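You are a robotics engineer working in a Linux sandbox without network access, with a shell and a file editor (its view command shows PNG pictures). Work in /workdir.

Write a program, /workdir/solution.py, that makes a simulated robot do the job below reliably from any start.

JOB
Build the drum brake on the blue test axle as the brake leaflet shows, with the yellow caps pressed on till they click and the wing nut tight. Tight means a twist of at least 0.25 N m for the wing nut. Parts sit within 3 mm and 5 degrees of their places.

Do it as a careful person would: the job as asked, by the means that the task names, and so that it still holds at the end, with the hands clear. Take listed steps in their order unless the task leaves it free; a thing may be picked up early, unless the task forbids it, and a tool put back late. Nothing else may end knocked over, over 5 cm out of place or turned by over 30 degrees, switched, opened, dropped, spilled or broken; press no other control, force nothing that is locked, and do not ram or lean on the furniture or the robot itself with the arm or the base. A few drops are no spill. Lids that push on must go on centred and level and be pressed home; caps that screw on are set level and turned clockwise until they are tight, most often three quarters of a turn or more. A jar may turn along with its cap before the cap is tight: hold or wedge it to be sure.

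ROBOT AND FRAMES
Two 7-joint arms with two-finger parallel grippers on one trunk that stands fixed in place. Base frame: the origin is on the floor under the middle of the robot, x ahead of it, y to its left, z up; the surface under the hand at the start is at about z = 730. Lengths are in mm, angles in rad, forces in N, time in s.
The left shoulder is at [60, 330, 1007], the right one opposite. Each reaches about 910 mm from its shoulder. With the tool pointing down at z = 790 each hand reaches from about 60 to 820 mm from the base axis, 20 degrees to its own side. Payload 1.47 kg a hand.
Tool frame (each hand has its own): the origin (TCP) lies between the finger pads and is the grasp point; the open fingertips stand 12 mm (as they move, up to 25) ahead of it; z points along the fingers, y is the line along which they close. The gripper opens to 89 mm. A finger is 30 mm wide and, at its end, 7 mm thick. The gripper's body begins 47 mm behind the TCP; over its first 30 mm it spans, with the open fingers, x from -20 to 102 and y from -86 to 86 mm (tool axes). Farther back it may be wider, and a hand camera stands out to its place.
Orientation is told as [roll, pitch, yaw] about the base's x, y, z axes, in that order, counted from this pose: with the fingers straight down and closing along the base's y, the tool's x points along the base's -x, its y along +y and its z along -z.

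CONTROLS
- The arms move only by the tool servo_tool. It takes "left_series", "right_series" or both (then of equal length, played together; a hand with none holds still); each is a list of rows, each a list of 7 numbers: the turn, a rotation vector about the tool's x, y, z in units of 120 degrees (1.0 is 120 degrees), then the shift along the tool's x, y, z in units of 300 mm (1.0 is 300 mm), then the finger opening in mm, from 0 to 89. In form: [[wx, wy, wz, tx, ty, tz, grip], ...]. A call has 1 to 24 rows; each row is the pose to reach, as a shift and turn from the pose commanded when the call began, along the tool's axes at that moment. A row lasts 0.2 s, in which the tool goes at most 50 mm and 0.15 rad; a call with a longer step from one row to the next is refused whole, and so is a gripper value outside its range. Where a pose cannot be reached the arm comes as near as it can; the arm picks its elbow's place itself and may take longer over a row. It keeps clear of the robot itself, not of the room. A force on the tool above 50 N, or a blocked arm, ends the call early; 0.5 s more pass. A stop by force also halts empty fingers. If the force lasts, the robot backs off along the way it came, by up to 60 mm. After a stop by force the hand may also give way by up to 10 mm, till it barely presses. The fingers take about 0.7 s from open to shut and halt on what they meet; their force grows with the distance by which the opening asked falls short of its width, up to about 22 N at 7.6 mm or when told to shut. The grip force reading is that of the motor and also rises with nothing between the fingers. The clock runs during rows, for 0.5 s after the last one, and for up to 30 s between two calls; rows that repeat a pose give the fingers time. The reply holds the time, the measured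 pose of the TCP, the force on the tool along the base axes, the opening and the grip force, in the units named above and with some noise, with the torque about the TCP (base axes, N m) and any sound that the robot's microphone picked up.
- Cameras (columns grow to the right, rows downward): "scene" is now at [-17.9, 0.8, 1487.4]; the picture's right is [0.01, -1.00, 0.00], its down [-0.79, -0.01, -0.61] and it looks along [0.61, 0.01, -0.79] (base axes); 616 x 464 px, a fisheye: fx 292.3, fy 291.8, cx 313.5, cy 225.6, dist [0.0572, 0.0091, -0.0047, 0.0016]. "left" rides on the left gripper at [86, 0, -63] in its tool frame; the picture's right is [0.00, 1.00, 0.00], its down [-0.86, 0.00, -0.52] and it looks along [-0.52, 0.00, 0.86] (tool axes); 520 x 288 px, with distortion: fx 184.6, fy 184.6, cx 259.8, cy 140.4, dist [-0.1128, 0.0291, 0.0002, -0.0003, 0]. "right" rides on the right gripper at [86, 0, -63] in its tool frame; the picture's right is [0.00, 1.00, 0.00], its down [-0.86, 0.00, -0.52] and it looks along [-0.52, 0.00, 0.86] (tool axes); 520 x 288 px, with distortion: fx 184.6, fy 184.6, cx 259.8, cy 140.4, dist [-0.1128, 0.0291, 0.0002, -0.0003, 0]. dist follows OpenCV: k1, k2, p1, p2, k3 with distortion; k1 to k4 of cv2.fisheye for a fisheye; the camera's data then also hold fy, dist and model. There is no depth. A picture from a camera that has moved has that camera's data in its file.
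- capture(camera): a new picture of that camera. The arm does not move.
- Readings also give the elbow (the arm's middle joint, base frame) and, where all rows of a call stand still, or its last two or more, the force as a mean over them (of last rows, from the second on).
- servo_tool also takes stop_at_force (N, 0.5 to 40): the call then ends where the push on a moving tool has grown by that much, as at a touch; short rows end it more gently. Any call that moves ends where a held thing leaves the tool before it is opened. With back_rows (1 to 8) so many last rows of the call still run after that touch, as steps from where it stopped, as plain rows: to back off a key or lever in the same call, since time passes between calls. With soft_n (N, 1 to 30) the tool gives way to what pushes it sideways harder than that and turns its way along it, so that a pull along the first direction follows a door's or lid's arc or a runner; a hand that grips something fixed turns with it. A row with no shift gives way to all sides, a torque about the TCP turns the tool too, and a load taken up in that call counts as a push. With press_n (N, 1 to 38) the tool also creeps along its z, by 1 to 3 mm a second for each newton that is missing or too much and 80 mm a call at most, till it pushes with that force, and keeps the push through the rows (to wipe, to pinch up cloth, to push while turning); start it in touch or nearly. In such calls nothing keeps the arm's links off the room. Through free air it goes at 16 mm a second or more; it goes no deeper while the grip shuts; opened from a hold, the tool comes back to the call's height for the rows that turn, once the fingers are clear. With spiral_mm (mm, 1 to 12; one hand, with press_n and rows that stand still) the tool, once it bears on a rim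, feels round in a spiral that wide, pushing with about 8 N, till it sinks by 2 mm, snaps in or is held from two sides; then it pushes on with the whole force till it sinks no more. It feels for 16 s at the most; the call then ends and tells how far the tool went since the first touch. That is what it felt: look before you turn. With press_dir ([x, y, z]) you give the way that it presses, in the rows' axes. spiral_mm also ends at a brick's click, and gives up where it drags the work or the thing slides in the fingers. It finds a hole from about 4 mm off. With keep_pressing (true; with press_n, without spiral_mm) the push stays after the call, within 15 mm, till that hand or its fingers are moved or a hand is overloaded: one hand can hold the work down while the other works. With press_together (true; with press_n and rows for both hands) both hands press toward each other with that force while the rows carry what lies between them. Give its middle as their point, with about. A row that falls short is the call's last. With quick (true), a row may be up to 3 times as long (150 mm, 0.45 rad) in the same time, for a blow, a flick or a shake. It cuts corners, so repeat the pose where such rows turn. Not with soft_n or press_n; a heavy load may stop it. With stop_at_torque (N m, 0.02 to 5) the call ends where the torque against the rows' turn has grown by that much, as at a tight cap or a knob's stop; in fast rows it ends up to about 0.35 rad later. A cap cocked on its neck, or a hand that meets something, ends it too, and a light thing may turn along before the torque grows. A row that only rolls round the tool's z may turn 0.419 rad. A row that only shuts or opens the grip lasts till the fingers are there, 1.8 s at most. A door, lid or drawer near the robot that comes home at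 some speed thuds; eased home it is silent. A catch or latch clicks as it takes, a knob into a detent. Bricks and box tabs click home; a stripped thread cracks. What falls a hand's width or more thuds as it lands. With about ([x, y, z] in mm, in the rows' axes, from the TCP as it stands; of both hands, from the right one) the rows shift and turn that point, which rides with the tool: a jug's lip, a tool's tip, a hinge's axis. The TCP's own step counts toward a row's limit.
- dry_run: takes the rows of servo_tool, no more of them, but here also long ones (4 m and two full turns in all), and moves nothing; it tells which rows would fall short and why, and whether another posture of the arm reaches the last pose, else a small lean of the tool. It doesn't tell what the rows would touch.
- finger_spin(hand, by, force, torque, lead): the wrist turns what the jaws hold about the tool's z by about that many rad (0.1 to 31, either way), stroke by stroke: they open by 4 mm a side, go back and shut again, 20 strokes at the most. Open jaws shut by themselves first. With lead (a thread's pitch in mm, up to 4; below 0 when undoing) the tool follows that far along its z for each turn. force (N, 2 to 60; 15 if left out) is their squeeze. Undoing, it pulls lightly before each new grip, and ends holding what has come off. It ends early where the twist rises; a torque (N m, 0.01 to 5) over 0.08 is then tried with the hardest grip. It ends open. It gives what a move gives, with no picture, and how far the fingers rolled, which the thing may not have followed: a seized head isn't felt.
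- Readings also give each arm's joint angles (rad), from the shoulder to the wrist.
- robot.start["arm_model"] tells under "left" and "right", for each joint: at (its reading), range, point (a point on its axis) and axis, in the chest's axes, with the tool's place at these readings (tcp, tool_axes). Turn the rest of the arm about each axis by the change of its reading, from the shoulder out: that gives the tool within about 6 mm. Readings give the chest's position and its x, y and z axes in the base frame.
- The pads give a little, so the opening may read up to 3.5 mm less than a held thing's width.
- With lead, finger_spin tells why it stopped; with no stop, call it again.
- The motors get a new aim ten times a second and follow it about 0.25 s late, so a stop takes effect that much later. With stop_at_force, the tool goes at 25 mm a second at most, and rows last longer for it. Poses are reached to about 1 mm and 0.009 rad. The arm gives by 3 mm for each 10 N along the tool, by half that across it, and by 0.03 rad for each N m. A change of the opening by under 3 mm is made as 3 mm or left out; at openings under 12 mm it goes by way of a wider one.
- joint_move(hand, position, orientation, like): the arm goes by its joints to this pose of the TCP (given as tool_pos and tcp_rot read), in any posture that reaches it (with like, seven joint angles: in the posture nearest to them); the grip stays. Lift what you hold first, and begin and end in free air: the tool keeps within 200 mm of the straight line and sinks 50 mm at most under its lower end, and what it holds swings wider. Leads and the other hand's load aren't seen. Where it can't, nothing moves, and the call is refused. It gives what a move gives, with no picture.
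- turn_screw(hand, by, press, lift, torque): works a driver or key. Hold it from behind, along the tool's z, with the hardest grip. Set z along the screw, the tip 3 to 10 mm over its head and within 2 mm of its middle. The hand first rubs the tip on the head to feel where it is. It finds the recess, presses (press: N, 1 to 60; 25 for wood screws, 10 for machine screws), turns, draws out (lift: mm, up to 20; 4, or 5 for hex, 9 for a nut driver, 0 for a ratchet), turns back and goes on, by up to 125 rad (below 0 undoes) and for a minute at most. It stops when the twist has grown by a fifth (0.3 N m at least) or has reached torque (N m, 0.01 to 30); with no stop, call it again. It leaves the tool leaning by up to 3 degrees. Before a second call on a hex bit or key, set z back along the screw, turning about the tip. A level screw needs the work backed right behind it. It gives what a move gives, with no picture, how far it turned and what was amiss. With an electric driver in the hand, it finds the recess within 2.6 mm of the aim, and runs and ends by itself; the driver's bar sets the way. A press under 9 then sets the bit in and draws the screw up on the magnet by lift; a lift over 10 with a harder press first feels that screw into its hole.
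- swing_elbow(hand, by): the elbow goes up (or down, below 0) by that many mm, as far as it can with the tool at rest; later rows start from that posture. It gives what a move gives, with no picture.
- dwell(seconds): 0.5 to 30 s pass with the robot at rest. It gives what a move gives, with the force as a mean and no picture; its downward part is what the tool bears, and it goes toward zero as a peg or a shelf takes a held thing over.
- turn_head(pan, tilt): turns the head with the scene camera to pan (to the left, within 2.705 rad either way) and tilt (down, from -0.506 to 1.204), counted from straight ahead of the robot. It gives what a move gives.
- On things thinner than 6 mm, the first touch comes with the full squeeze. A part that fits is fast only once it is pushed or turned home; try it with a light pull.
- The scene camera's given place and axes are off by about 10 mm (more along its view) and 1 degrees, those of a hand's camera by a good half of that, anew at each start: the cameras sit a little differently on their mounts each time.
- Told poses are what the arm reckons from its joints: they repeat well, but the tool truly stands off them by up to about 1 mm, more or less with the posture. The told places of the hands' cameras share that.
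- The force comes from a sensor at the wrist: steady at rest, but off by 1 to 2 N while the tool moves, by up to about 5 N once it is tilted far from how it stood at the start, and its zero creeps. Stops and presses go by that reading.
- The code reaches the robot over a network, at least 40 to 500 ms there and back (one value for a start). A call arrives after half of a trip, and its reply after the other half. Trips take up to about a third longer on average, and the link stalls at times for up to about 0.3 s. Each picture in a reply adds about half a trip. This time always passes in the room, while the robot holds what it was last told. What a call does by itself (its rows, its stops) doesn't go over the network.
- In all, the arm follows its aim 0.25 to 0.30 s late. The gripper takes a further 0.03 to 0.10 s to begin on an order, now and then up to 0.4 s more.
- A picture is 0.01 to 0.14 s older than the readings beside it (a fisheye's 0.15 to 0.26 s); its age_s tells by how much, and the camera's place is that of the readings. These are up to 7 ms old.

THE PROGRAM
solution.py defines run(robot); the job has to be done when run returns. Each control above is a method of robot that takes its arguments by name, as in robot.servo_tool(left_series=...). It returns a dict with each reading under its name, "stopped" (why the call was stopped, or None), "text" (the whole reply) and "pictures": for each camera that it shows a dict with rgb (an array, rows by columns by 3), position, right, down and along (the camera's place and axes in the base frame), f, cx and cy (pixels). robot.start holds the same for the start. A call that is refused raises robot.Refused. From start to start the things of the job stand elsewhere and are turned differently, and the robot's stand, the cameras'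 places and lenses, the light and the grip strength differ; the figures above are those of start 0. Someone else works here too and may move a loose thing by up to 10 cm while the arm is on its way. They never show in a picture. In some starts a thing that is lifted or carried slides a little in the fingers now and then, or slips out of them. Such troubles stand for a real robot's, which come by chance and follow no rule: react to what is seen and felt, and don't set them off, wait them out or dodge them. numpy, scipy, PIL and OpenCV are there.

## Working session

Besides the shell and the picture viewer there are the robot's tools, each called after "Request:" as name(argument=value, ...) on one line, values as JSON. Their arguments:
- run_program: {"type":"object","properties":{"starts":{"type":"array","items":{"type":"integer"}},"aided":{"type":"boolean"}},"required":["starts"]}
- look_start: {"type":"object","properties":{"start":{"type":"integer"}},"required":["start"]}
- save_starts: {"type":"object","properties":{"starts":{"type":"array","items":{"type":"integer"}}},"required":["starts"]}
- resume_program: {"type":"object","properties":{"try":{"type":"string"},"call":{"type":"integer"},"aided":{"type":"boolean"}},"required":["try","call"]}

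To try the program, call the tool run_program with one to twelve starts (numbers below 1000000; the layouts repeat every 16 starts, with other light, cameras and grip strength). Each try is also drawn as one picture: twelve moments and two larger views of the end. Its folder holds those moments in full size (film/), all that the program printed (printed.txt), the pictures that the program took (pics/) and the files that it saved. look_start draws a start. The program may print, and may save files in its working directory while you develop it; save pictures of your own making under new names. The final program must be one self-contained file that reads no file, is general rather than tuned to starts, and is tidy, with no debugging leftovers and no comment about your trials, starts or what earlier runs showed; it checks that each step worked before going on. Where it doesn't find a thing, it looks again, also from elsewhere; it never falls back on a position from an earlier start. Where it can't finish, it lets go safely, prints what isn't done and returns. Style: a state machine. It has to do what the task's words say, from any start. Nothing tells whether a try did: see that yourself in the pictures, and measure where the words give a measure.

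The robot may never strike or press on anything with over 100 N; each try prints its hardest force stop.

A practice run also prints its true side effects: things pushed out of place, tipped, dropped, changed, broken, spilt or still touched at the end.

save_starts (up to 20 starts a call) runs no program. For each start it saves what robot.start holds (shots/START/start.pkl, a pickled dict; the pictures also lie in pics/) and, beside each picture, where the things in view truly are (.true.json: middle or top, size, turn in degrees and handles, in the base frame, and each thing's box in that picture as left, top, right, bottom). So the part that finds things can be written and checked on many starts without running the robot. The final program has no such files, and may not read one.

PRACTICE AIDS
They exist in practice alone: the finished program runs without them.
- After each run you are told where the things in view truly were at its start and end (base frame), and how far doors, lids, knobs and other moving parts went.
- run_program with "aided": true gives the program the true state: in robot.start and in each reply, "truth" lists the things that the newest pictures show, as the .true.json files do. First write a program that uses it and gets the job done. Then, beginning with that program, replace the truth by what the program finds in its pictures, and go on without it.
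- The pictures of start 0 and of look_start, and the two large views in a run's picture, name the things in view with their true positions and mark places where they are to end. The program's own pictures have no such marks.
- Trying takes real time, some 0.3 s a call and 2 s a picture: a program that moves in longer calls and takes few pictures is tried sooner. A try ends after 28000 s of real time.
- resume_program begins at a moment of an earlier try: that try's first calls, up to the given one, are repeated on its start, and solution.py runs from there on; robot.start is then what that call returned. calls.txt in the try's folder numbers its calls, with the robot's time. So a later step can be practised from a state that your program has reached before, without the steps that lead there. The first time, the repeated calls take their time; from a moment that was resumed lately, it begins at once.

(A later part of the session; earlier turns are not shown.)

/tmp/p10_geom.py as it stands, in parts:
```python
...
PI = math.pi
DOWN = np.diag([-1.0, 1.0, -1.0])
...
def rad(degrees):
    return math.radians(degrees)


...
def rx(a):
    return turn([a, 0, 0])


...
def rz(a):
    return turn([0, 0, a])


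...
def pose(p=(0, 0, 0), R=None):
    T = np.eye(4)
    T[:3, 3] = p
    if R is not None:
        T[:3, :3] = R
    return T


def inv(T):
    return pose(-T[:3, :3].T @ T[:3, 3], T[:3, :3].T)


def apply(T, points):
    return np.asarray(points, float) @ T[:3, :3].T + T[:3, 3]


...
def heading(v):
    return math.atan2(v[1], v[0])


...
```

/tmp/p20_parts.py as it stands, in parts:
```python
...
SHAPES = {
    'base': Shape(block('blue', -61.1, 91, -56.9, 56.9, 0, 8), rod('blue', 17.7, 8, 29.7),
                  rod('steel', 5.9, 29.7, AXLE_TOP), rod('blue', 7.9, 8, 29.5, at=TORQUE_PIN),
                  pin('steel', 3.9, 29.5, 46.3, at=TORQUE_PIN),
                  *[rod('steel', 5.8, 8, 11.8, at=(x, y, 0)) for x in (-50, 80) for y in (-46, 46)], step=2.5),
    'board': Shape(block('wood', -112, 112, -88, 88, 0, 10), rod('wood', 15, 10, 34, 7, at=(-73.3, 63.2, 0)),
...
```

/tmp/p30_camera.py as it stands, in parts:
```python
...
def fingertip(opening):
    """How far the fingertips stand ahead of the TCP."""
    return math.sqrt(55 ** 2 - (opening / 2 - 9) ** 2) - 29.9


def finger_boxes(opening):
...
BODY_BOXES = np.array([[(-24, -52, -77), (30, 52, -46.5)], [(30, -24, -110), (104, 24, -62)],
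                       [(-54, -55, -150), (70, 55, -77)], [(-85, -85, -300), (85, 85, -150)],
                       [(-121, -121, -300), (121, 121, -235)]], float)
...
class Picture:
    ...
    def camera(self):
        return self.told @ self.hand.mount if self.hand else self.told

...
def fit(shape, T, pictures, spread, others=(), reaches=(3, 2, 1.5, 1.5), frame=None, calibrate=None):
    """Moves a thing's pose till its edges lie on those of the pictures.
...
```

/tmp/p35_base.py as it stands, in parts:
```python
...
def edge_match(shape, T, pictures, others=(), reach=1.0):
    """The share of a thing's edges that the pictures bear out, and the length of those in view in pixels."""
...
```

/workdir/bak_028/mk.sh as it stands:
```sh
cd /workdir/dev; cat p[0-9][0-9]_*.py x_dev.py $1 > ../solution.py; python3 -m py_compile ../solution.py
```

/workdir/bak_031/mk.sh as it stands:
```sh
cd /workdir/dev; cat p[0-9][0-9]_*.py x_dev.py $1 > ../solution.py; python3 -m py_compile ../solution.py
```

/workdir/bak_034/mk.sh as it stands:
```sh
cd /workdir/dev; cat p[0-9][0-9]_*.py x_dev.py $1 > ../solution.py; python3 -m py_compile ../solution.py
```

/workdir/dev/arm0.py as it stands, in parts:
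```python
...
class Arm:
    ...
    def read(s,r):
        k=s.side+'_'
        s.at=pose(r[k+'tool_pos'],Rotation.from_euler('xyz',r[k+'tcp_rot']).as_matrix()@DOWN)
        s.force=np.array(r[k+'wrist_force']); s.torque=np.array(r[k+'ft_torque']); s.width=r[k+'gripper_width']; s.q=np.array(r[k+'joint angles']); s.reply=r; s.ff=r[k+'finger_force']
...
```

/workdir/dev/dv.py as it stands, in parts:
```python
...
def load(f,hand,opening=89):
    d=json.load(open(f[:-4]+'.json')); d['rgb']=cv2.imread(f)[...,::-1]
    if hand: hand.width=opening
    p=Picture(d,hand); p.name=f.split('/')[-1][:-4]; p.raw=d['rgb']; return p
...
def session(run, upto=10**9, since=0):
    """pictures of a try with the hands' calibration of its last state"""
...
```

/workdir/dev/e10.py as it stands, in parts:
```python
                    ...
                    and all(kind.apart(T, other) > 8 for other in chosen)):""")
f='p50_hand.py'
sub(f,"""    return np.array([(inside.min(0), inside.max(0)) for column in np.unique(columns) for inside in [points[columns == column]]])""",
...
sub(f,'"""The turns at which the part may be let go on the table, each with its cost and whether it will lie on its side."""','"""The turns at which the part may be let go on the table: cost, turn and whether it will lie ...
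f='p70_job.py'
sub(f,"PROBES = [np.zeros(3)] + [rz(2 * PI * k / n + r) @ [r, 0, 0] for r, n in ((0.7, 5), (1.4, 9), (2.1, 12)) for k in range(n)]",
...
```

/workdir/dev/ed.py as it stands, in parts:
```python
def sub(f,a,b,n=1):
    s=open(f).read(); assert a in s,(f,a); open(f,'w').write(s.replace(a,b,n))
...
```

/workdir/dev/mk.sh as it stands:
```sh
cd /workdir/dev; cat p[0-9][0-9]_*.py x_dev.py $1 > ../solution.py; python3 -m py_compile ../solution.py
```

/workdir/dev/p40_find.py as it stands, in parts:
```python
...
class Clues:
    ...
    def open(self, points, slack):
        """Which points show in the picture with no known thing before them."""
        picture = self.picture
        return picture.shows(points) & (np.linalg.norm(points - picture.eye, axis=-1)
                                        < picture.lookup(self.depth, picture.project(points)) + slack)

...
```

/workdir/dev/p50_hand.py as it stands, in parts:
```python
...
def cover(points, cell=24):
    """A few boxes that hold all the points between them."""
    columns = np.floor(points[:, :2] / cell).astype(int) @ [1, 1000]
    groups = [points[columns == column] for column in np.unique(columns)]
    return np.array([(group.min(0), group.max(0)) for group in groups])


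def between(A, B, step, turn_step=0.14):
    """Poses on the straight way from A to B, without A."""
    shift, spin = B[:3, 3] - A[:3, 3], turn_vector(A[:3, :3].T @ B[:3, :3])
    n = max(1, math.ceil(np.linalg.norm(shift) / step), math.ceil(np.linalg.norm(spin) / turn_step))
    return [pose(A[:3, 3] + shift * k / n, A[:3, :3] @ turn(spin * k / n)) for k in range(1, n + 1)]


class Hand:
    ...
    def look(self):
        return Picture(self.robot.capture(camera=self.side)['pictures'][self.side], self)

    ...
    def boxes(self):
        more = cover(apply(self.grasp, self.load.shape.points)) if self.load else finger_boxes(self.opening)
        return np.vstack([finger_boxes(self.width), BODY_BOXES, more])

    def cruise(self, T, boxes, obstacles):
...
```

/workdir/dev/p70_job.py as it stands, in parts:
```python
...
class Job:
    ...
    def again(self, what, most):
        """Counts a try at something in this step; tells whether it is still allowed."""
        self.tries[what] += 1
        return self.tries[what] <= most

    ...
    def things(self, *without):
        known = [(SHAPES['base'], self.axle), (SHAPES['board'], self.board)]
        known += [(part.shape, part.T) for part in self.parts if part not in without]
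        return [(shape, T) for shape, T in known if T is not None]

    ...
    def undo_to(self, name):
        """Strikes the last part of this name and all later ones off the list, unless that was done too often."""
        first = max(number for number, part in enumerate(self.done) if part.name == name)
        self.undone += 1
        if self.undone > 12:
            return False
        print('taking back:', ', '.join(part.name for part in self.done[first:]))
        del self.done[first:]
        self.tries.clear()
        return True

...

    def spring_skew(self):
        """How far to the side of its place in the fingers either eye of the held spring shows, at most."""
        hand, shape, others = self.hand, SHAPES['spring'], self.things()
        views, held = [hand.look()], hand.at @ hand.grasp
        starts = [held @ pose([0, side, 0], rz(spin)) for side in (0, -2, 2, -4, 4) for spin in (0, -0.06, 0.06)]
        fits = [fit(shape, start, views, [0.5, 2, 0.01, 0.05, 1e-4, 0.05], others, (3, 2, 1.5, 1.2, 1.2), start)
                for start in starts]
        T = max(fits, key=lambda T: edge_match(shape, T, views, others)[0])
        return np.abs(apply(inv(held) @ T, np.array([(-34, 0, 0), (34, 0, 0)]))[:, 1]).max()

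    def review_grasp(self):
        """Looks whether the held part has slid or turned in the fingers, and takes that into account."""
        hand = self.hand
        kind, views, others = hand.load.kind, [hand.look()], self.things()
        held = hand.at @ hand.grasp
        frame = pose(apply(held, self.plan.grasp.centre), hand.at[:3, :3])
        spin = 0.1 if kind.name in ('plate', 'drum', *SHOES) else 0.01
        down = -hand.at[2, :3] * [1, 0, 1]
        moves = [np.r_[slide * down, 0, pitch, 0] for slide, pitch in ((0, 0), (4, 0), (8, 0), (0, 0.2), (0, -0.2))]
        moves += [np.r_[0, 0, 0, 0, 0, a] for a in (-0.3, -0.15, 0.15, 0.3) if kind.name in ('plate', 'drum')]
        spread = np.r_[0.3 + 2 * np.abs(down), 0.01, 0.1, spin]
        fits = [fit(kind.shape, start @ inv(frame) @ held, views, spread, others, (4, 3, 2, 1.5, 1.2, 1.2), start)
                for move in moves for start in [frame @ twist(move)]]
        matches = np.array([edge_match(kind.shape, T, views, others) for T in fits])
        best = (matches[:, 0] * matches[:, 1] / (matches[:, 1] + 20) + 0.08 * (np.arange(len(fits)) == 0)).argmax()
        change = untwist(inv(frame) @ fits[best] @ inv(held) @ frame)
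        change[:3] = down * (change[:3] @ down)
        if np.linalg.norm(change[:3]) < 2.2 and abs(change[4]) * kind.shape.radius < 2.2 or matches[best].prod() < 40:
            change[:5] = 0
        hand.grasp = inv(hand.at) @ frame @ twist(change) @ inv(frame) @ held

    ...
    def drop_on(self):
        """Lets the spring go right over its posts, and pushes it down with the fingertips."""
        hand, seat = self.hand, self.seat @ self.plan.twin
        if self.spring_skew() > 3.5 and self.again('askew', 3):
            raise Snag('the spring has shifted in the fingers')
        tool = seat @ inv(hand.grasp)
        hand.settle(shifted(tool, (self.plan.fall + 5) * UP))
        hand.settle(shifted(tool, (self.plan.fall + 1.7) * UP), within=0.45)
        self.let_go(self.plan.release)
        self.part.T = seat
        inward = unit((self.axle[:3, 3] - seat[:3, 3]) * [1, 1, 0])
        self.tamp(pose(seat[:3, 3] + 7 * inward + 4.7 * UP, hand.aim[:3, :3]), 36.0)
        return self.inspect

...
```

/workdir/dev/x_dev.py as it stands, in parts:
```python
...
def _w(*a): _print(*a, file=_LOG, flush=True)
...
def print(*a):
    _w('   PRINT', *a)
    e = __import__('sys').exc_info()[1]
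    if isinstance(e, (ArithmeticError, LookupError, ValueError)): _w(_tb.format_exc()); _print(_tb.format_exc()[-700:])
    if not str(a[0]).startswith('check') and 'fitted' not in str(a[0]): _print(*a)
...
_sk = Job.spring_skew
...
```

```bash
cd /workdir/dev; mkdir -p bak_043; cp p[0-9][0-9]_*.py x_dev.py bak_043/; cat x_dev.py; cat ed.py; grep -n "^def fit" -A40 p30_camera.py; grep -n "^def edge_match" -A22 p30_camera.py
```

```text
# ---- development hooks (not part of the final program)
import resource as _rs, fcntl as _fc, os as _os, pickle as _pk, time as _tm, traceback as _tb
np.set_printoptions(precision=2, suppress=True, linewidth=200)
_LOG = open('trace.txt', 'w'); _JL = open('joints.txt', 'w'); _N = [0, 0.0]; _PICS = []; _T0 = _tm.process_time(); _R0 = _tm.time()
_print = print
def _w(*a): _print(*a, file=_LOG, flush=True)
def _d(T): return 'None' if T is None else '%s%s' % (T[:3, 3].round(1), np.degrees(Rotation.from_matrix(T[:3, :3]).as_euler('xyz')).round(1))
def print(*a):
    _w('   PRINT', *a)
    e = __import__('sys').exc_info()[1]
    if isinstance(e, (ArithmeticError, LookupError, ValueError)): _w(_tb.format_exc()); _print(_tb.format_exc()[-700:])
    if not str(a[0]).startswith('check') and 'fitted' not in str(a[0]): _print(*a)
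class _Rob:
    def __init__(s, r): s.r = r; s.Refused = r.Refused; s.start = r.start
    def __getattr__(s, n):
        def f(**k):
            out = getattr(s.r, n)(**k); _N[0] += 1; _N[1] = out.get('t', _N[1])
            if n in ('joint_move', 'swing_elbow'): _w('    ', n, _N[0], k['hand'], out['stopped'], out[k['hand'] + '_joint angles'], out[k['hand'] + '_elbow'], out[k['hand'] + '_tool_pos'], out[k['hand'] + '_wrist_force'], out['text'][:200] if out['stopped'] else '')
            if n == 'servo_tool':
                side = 'left' if 'left_series' in k else 'right'; _print(_N[0], side, *out[side + '_joint angles'], *out[side + '_elbow'], *out[side + '_tool_pos'], *out[side + '_tcp_rot'], file=_JL, flush=True)
            if n == 'dry_run' and 'short' in out['text']: _w('     dry:', out['text'][:230])
            if n == 'servo_tool' and (out['stopped'] or out.get('heard') or _N[2:] and _N[2]):
                side = 'left' if 'left_series' in k else 'right'; h = _JOB.hands[side == 'right']
                _w('     #%d' % _N[0], {a: b for a, b in k.items() if 'series' not in a and a != 'press_dir'}, len(k[side + '_series']), apply(inv(_JOB.axle), out[side + '_tool_pos']).round(1), 'F', (np.array(out[side + '_wrist_force']) - h.idle[0]).round(1), 'M', (np.array(out[side + '_ft_torque']) - h.idle[1]).round(3) * 1000, 'w', out[side + '_gripper_width'], (out['stopped'] or '')[:40], out.get('heard') or '', (out['stopped'] or '')[28:150] if 'spiral_mm' in k else '')
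            return out
        return f
_look = Hand.look
def _lk(s):
    p = _look(s); p.number = _N[0]; _PICS.append((_N[0], s.side, s.width)); _w('     pic', _N[0], s.side); return p
Hand.look = _lk
_near = Finder.near
def _nr(s, kind, T, **k):
    f = _near(s, kind, T, **k); _w('     near', kind.name, 'score %.0f match %.2f moved %.1f' % (f.score, f.match, kind.apart(f.T, T)), _d(f.T)); return f
Finder.near = _nr
_expl = Finder.explain
def _ex(s, cloud, kinds):
    fs = _expl(s, cloud, kinds)
    if fs: _w('     cloud', len(cloud), cloud.mean(0).round(), '; '.join('%s %.0f %.2f' % (f.kind.name, f.score, f.match) for f in fs[:3]), _d(fs[0].T))
    return fs
Finder.explain = _ex
_rec = Job.recognise
def _rc(s, pictures, *a):
    if len(pictures) < 12: return _rec(s, pictures, *a)
    while True:
        for k in range(2):
            with open('/tmp/survey%d.lock' % k, 'w') as f:
                try: _fc.flock(f, _fc.LOCK_EX | _fc.LOCK_NB)
                except OSError: continue
                out = _rec(s, pictures, *a)
                for p in pictures: p.__dict__.pop('tones', 0), p.__dict__.pop('contrasts', 0)
                __import__('ctypes').CDLL(None).malloc_trim(0)
                return out
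        __import__('select').select([], [], [], 2)
Job.recognise = _rc
_rg = Job.review_grasp
def _rg2(s):
    g = s.hand.grasp; _rg(s); _w('     regrasp', untwist(s.hand.grasp @ inv(g)).round(2))
Job.review_grasp = _rg2
_sk = Job.spring_skew
def _sk2(s):
    v = _sk(s); _w('     skew %.1f' % v); return v
Job.spring_skew = _sk2
def tilt(T): return math.acos(np.clip(T[2, 2], -1, 1))
_STATES = []; _RESUME = _EXTRA = _SKEW = None
def _snapshot(j, name):
    return dict(state=name, call=_N[0], axle=j.axle, board=j.board, parts=[(p.name, p.T, p in j.done, p.fast) for p in j.parts], steps=13 - len(j.done), done=[j.parts.index(p) for p in j.done], more=(list(j.hints), j.clearing, j.shaken),
                part=j.parts.index(j.part) if j.part else None, hand=j.hand.side if j.hand else None, 
                hands=[(h.mount, h.wood) for h in j.hands])
def _hook(name):
    f = getattr(Job, name)
    def g(s):
        _STATES.append(_snapshot(s, name)); _N[2:] = [name in ('insert', 'drop_on', 'seat_shoe', 'turn_in_place', 'fasten', 'set_down', 'press', 'push_cap', 'close_shoes')]
        _w('%s #%d t%.0f cpu%.0f' % (name.upper(), _N[0], _N[1], _tm.process_time() - _T0), s.part.name if s.part and name != 'choose' else '', s.hand.joints[:3] if s.hand and name in ('pick', 'recover') else '')
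        if name in ('choose', 'give_up'): _pk.dump(dict(states=_STATES, pics=_PICS, ground=s.ground and s.ground.__dict__), open('states.pkl', 'wb'))
        if name == 'check': _w('     off', untwist(inv(s.seat_of(s.step)) @ s.part.T).round(2))
        out = f(s)
        if name == 'decide' and s.plan:
            p = s.plan; _w('     plan', p.hand.side, 'cost %.2f' % p.cost, 'w', p.grasp.width, 'open', p.opening, p.release, 'fall %.1f' % p.fall, 'tool', _d(p.grasp.tool @ pose(R=DOWN)), 'goal', _d(p.goal))
        if name == 'measure_seat' and _SKEW: s.seat = _SKEW(s)
        if name == 'measure_seat' and s.step.carrier == 'shoes': _w('     posts', [apply(inv(s.axle) @ s.fitted(n).T, (34 * k, s.step.seat[1], 0))[:2] for n, k in SHOES.items()])
        if name == 'measure_seat': _w('     axle', _d(s.axle), 'seat', _d(inv(s.axle) @ s.seat))
        if name == 'pick' and s.hand.load: _w('     held w', s.hand.width, 'grasp err', untwist(s.hand.grasp @ s.plan.grasp.tool).round(2))
        return out
    g.__name__ = name; setattr(Job, name, g)
for _n in 'find_base survey choose search inspect decide measure_seat close_shoes audit take_back make_room extract pick set_down insert drop_on seat_shoe turn_in_place press push_cap fasten check lose recover give_up finish'.split():
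    _hook(_n)
def run(robot):
    global _JOB
    _JOB = j = Job(_Rob(robot))
    if _RESUME and robot.start['t'] > 5:
        c = _RESUME['snap']; _N[0] = _RESUME['call']; j.axle, j.board = c['axle'], c['board']; j.hints, j.clearing, j.shaken = c.get('more', ([], False, False))
        for p, v in zip(j.parts, c['parts']): p.T, p.fast = v[1], len(v) > 3 and v[3]
        j.done = [j.parts[k] for k in c.get('done', [k for k, v in enumerate(c['parts']) if v[2]])]; j.part = None if c['part'] is None else j.parts[c['part']]
        j.hand = c['hand'] and j.hands[c['hand'] == 'right']
        for h, v in zip(j.hands, c['hands']):
            h.mount, h.wood = v[:2]
        j.ground = Ground.__new__(Ground); j.ground.__dict__.update(_RESUME['ground'])
        j.find_base = (lambda: _EXTRA(j)) if _EXTRA else getattr(j, c['state'])
    try: j.run()
    except Exception: _w(_tb.format_exc()); _print(_tb.format_exc()[-900:])
    g = j.ground
    _pk.dump(dict(states=_STATES, pics=_PICS, ground=g and g.__dict__), open('states.pkl', 'wb'))
    _print('left', 13 - len(j.done), 'rss', _rs.getrusage(0).ru_maxrss // 1024, 'cpu %.0f' % (_tm.process_time() - _T0), 'real %.0f' % (_tm.time() - _R0), _tm.strftime('%H:%M'))
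def sub(f,a,b,n=1):
    s=open(f).read(); assert a in s,(f,a); open(f,'w').write(s.replace(a,b,n))
def between(f,a,b,new):
    s=open(f).read(); i=s.index(a); j=s.index(b,i) if b else len(s); open(f,'w').write(s[:i]+new+s[j:])
219:def fit(shape, T, pictures, spread, others=(), reaches=(3, 2, 1.5, 1.5), frame=None, calibrate=None):
220-    """Moves a thing's pose till its edges lie on those of the pictures.
221-
222-    spread tells how far it may shift along and turn about the axes of frame (by default the room's, at the
223-    thing's middle).  With calibrate, that hand's camera mount is fitted along with it."""
224-    frame = pose(apply(T, shape.middle)) if frame is None else frame
225-    held, change = inv(frame) @ T, np.eye(4)
226-    stiffness = 1 / np.r_[spread, MOUNT_SPREAD] ** 2
227-    free = 12 if calibrate else 6
228-    for step, reach in enumerate(reaches):
229-        pivot = frame @ change
230-        T = pivot @ held
231-        if step % 2 == 0:
232-            outlines = [picture.outline(shape, T, others) for picture in pictures]
233-        normal = np.diag(stiffness)
234-        pull = -stiffness * np.r_[untwist(change), untwist(calibrate.mount if calibrate else np.eye(4))]
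235-        for picture, (points, tangents) in zip(pictures, outlines):
236-            if len(points) < 4:
237-                continue
238-            pixels, normals, length = picture.across(T, points, tangents)
239-            offset, weight = picture.nearest_edges(pixels, normals, reach)
240-            weight *= np.minimum(1, length * shape.step / 2) / (1 + (2.5 * offset / reach) ** 2)
241-            local = apply(inv(picture.camera) @ T, points)
242-            gain = np.column_stack([((picture.pixels(local + 0.01 * axis) - pixels) * normals).sum(1) * 100
243-                                    for axis in np.eye(3)])
244-            own = gain @ picture.camera[:3, :3].T @ pivot[:3, :3]
245-            slopes = np.hstack([own, np.cross(apply(held, points), own), -gain, -np.cross(local, gain)])
246-            normal += slopes.T @ (slopes * weight[:, None])
247-            pull += slopes.T @ (weight * offset)
248-        move = np.linalg.solve(normal[:free, :free], pull[:free])
249-        change = change @ twist(move[:6])
250-        if calibrate:
251-            calibrate.mount = calibrate.mount @ twist(move[6:])
252-    return frame @ change @ held
```

```bash
cd /workdir/dev; cat > e42.py <<'EOF'
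from ed import *
between('p70_job.py', "    def spring_skew(self):", "    def review_grasp(self):", '''    def spring_sits_true(self):
        """Whether the held spring has neither slid aside between the fingers nor rolled its eyes to the camera."""
        hand, shape, others = self.hand, SHAPES['spring'], self.things()
        views, held = [hand.look()], hand.at @ hand.grasp

        def best(starts, spread, reaches):
            fits = [fit(shape, start, views, spread, others, reaches, start) for start in starts]
            return max(((edge_match(shape, T, views, others)[0], T) for T in fits), key=lambda entry: entry[0])

        starts = [held @ pose([0, side, 0], rz(spin)) for side in (0, -2, 2, -4, 4) for spin in (0, -0.06, 0.06)]
        moved = inv(held) @ best(starts, [0.5, 2, 0.01, 0.05, 1e-4, 0.05], (3, 2, 1.5, 1.2, 1.2))[1]
        level, back = held @ pose(moved[:3, 3], rz(heading(moved[:, 0]))), -np.sign(hand.grasp[1, 0])
        matches = [best([level @ pose(R=rx(back * rad(roll))) for roll in rolls], [0.5, 0.7, 0.01, 0.01, 1e-4, 0.02],
                        (1.5, 1.2))[0] for rolls in ((0,), (30, 45))]
        aside = np.abs(apply(moved, np.array([(-34, 0, 0), (34, 0, 0)]))[:, 1]).max()
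        return aside < 2.8 and matches[1] < matches[0] + 0.02

''')
sub('p70_job.py', "if self.spring_skew() > 3.5 and self.again('askew', 3):", "if not self.spring_sits_true() and self.again('askew', 3):")
sub('p70_job.py', "self.undone > 12", "self.undone > 25")
sub('p50_hand.py', '''        more = cover(apply(self.grasp, self.load.shape.points)) if self.load else finger_boxes(self.opening)
        return np.vstack([finger_boxes(self.width), BODY_BOXES, more])
''', '''        """The room taken by the hand and its load, or by its empty fingers with the gap between them."""
        if self.load:
            return np.vstack([finger_boxes(self.width), BODY_BOXES, cover(apply(self.grasp, self.load.shape.points))])
        gaps = [[(-15, -gap / 2, -50), (15, gap / 2, fingertip(gap))] for gap in (self.width, self.opening)]
        return np.vstack([finger_boxes(self.width), finger_boxes(self.opening), BODY_BOXES, gaps])
''')
sub('x_dev.py', '''_sk = Job.spring_skew
def _sk2(s):
    v = _sk(s); _w('     skew %.1f' % v); return v
Job.spring_skew = _sk2''', '''_sk = Job.spring_sits_true
def _sk2(s):
    v = _sk(s); _w('     sits true', v); return v
Job.spring_sits_true = _sk2''')
EOF
python3 e42.py; python3 lint.py; cat dv.py; cat > t43.py <<'EOF'
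from dv import *
import re, types
for d in sorted(glob.glob('/workdir/runs/04[1-9]_*')):
    run=d.split('/')[-1]; txt=open(d+'/trace.txt').read(); J=[l.split() for l in open(d+'/joints.txt')]
    for m in re.finditer(r'DROP_ON #(\d+)',txt):
        n=int(m.group(1))+1; nxt=[x.split()[0] for x in txt[m.end():m.end()+6000].split('\n')[1:] if x[:1].isupper() and not x.startswith('INSPECT')][0]
        S,H,P,g=session(run,upto=n,since=n); p=P[0]; side=p.side
        row=[l for l in J if int(l[0])<n and l[1]==side][-1]
        at=pose(np.array(row[12:15],float),Rotation.from_euler('xyz',np.array(row[15:18],float)).as_matrix()@DOWN)
        out=[]
        for R in (rz(PI/2)@rx(PI), rz(-PI/2)@rx(PI), rz(PI/2), rz(-PI/2)):
            hand=types.SimpleNamespace(look=lambda:p, at=at, grasp=pose([0,0,12.3],R))
            j=types.SimpleNamespace(hand=hand, things=lambda:())
            out.append(int(Job.spring_sits_true(j)))
        print(run[-3:],n,out,'' if nxt=='CHECK' else nxt,flush=True)
EOF
timeout 500 python3 t43.py
```

```text
unused: []
local limbs ['step', 'eye']
local tones ['layer']
# development helpers on top of the real modules
import json,glob,sys,os,time
sys.path.insert(0,'/workdir/dev')
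_src=''.join(open(f).read() for f in sorted(glob.glob('/workdir/dev/p[0-9][0-9]_*.py')))
exec(compile(_src,'sol','exec'))
np.set_printoptions(precision=2,suppress=True,linewidth=200)
def tilt(T): return math.acos(np.clip(T[2,2],-1,1))
class FakeHand:
    def __init__(s,side='right',mount=None): s.side=side; s.mount=np.eye(4) if mount is None else np.array(mount); s.width=89
def load(f,hand,opening=89):
    d=json.load(open(f[:-4]+'.json')); d['rgb']=cv2.imread(f)[...,::-1]
    if hand: hand.width=opening
    p=Picture(d,hand); p.name=f.split('/')[-1][:-4]; p.raw=d['rgb']; return p
def pics(run,hand,*ns,opening=89): return [load(glob.glob(f'/workdir/runs/{run}*/pics/{n:03d}_*.png')[0],hand,opening) for n in ns]
def show(p,things=(),sc=3,size=None,others=(),mask=False,crop=True):
    uvs=[p.project(apply(T,p.outline(s,T,others)[0])) for s,T in things]; al=np.vstack(uvs) if uvs else np.zeros((0,2))
    lo,hi=np.array([0,0]),p.size
    if crop and len(al): lo=np.clip(al.min(0)-12,0,p.size-20).astype(int); hi=np.clip(al.max(0)+12,lo+10,p.size).astype(int)
    if size: sc=min(size[0]/(hi[0]-lo[0]),size[1]/(hi[1]-lo[1]))
    im=(255*(p.raw[...,::-1]/255)**0.8).astype(np.uint8)
    if mask: im[~p.unmasked]=im[~p.unmasked]//2+np.array([90,0,90],np.uint8)
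    im=cv2.resize(im[lo[1]:hi[1],lo[0]:hi[0]],None,fx=sc,fy=sc,interpolation=cv2.INTER_CUBIC)
    for uv,c in zip(uvs,[(0,255,0),(255,255,0),(255,0,255),(0,128,255)]*9):
        for u in (uv-lo+0.5)*sc-0.5: cv2.circle(im,(int(u[0]*16),int(u[1]*16)),int(min(13,6*sc)),c,-1,cv2.LINE_AA,4)
    cv2.putText(im,p.name,(4,14),0,0.45,(255,255,255),1); return im
def sheet(ims,cols,out='/workdir/pics/m.png'):
    H=max(i.shape[0] for i in ims); W=max(i.shape[1] for i in ims)
    g=np.zeros(((len(ims)+cols-1)//cols*H,cols*W,3),np.uint8)
    for k,i in enumerate(ims): g[k//cols*H:k//cols*H+i.shape[0],k%cols*W:k%cols*W+i.shape[1]]=i
    cv2.imwrite(out,g)
def desc(T): return '%s rpy %s'%(T[:3,3],np.degrees(Rotation.from_matrix(T[:3,:3]).as_euler('xyz')))
import pickle
def loadlog(run):
    log=pickle.load(open(glob.glob(f'/workdir/runs/{run}*/log.pkl')[0],'rb'))
    H={'left':FakeHand('left'),'right':FakeHand('right'),None:None}; out=[]
    for k,(tag,side,w,d) in enumerate(log):
        h=H[side]
        if h: h.width=w
        p=Picture(d,h); p.name=f'{k}{side[0] if side else "s"}'; p.raw=d['rgb']; p.tag=tag; p.side=side; out.append(p)
    return H,out
NAMES={'backing plate':'plate','brake cam':'cam','leading shoe':'leading shoe','trailing shoe':'trailing shoe','return spring':'spring','link plate':'link','axle sleeve':'sleeve','brake drum':'drum','axle washer':'washer','pin cap':'cap','wing nut':'nut','brake parts board':'board'}
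def truth(k):
    out={}
    for f in glob.glob(f'/workdir/shots/{k%16}/pics/*.true.json'):
        d=json.load(open(f))
        for t in (d if isinstance(d,list) else d.get('things',d)):
            if t['name'] in NAMES: out[(t['name'],tuple(t['centre']))]=t
    res=[]
    for t in out.values():
        kind=NAMES[t['name']]; R=rz(rad(t['yaw'])); res.append((kind,pose(np.array(t['centre'])-R@SHAPES[kind].middle,R),t))
    return res
def calibrated(run):
    H,P=loadlog(run); f='/workdir/dev/cache_%s.pkl'%run
    if os.path.exists(f): c=pickle.load(open(f,'rb'))
    else:
        near=blue_patches(P[0])[0][0][:3,3]; c={}
        for s in ('left','right'):
            A=calibrate(H[s],[p for p in P if p.side==s and p.tag=='calib'],near); c[s]=(A,H[s].mount,H[s].wood)
        pickle.dump(c,open(f,'wb'))
    for s in c: H[s].axle,H[s].mount,H[s].wood=c[s]
    return H,P[1:]
def session(run, upto=10**9, since=0):
    """pictures of a try with the hands' calibration of its last state"""
    d=glob.glob(f'/workdir/runs/{run}*')[0]; S=pickle.load(open(d+'/states.pkl','rb')); last=S['states'][-1]
    H={s:FakeHand(s,v[0]) for s,v in zip(('left','right'),last['hands'])}
    for h,v in zip(H.values(),last['hands']): h.wood=v[1]
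    files=[f for f in sorted(glob.glob(d+'/pics/*.png'),key=lambda f:int(f.split('/')[-1].split('_')[0])) if 'scene' not in f and '/000_' not in f]
    P=[]
    for f,(n,side,w) in zip(files,S['pics']):
        if since<=n<=upto: p=load(f,H[side],w); p.number=n; p.side=side; P.append(p)
    g=Ground.__new__(Ground); g.__dict__.update(S['ground'] or {})
    return S['states'],H,P,g
400 413 [1, 1, 1, 1] 
400 474 [1, 1, 1, 1] 
401 543 [1, 1, 1, 1] 
401 610 [1, 1, 1, 1] 
402 536 [1, 1, 1, 1] 
402 593 [1, 1, 1, 1] 
403 519 [1, 1, 1, 1] 
403 582 [1, 1, 1, 1] 
404 522 [1, 1, 1, 1] 
404 588 [1, 1, 1, 1] 
405 494 [1, 1, 1, 1] 
405 551 [1, 1, 1, 1] 
406 557 [1, 1, 1, 1] 
406 615 [1, 1, 1, 1] 
407 492 [0, 0, 0, 0] DECIDE
407 854 [1, 1, 1, 1] 
407 911 [1, 1, 1, 1] 
408 541 [1, 1, 1, 1] 
408 600 [1, 1, 1, 1] 
409 473 [0, 0, 0, 0] 
409 578 [1, 1, 1, 1] 
410 563 [1, 1, 1, 1] 
410 619 [1, 1, 1, 1] 
411 465 [1, 1, 1, 1] 
411 522 [1, 0, 1, 0] 
412 474 [1, 1, 1, 1] 
412 530 [1, 1, 1, 1] 
413 510 [1, 1, 1, 1] 
413 573 [1, 1, 1, 1] 
414 449 [1, 1, 1, 1] 
414 549 [0, 0, 0, 0] 
415 535 [1, 1, 1, 1] 
415 600 [1, 1, 1, 1] 
416 803 [0, 0, 0, 0] RECOVER
416 876 [0, 0, 0, 0] SEARCH
416 1322 [1, 1, 1, 1] 
416 1385 [0, 0, 0, 0] DECIDE
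416 2419 [1, 1, 1, 1] 
416 2476 [0, 0, 0, 0] 
417 559 [0, 0, 0, 0] 
417 625 [1, 1, 0, 1] 
418 479 [1, 1, 1, 1] 
418 544 [1, 1, 1, 1] 
419 519 [1, 1, 1, 1] 
419 583 [1, 1, 1, 1] 
420 520 [1, 1, 1, 1] 
420 581 [1, 1, 1, 1] 
421 508 [1, 1, 1, 1] 
421 573 [1, 1, 1, 1] 
422 557 [1, 1, 1, 1] 
422 614 [1, 1, 1, 1] 
423 558 [1, 1, 1, 1] 
423 627 [1, 1, 1, 1] 
423 2442 [1, 1, 1, 1] 
423 2579 [1, 1, 1, 1] 
```

```bash
cd /workdir/dev; sh mk.sh; tail -3 ../solution.py | cut -c1-120; grep -c weak ../solution.py
```

```text
    g = j.ground
    _pk.dump(dict(states=_STATES, pics=_PICS, ground=g and g.__dict__), open('states.pkl', 'wb'))
    _print('left', 13 - len(j.done), 'rss', _rs.getrusage(0).ru_maxrss // 1024, 'cpu %.0f' % (_tm.process_time() - _T0),
0
```

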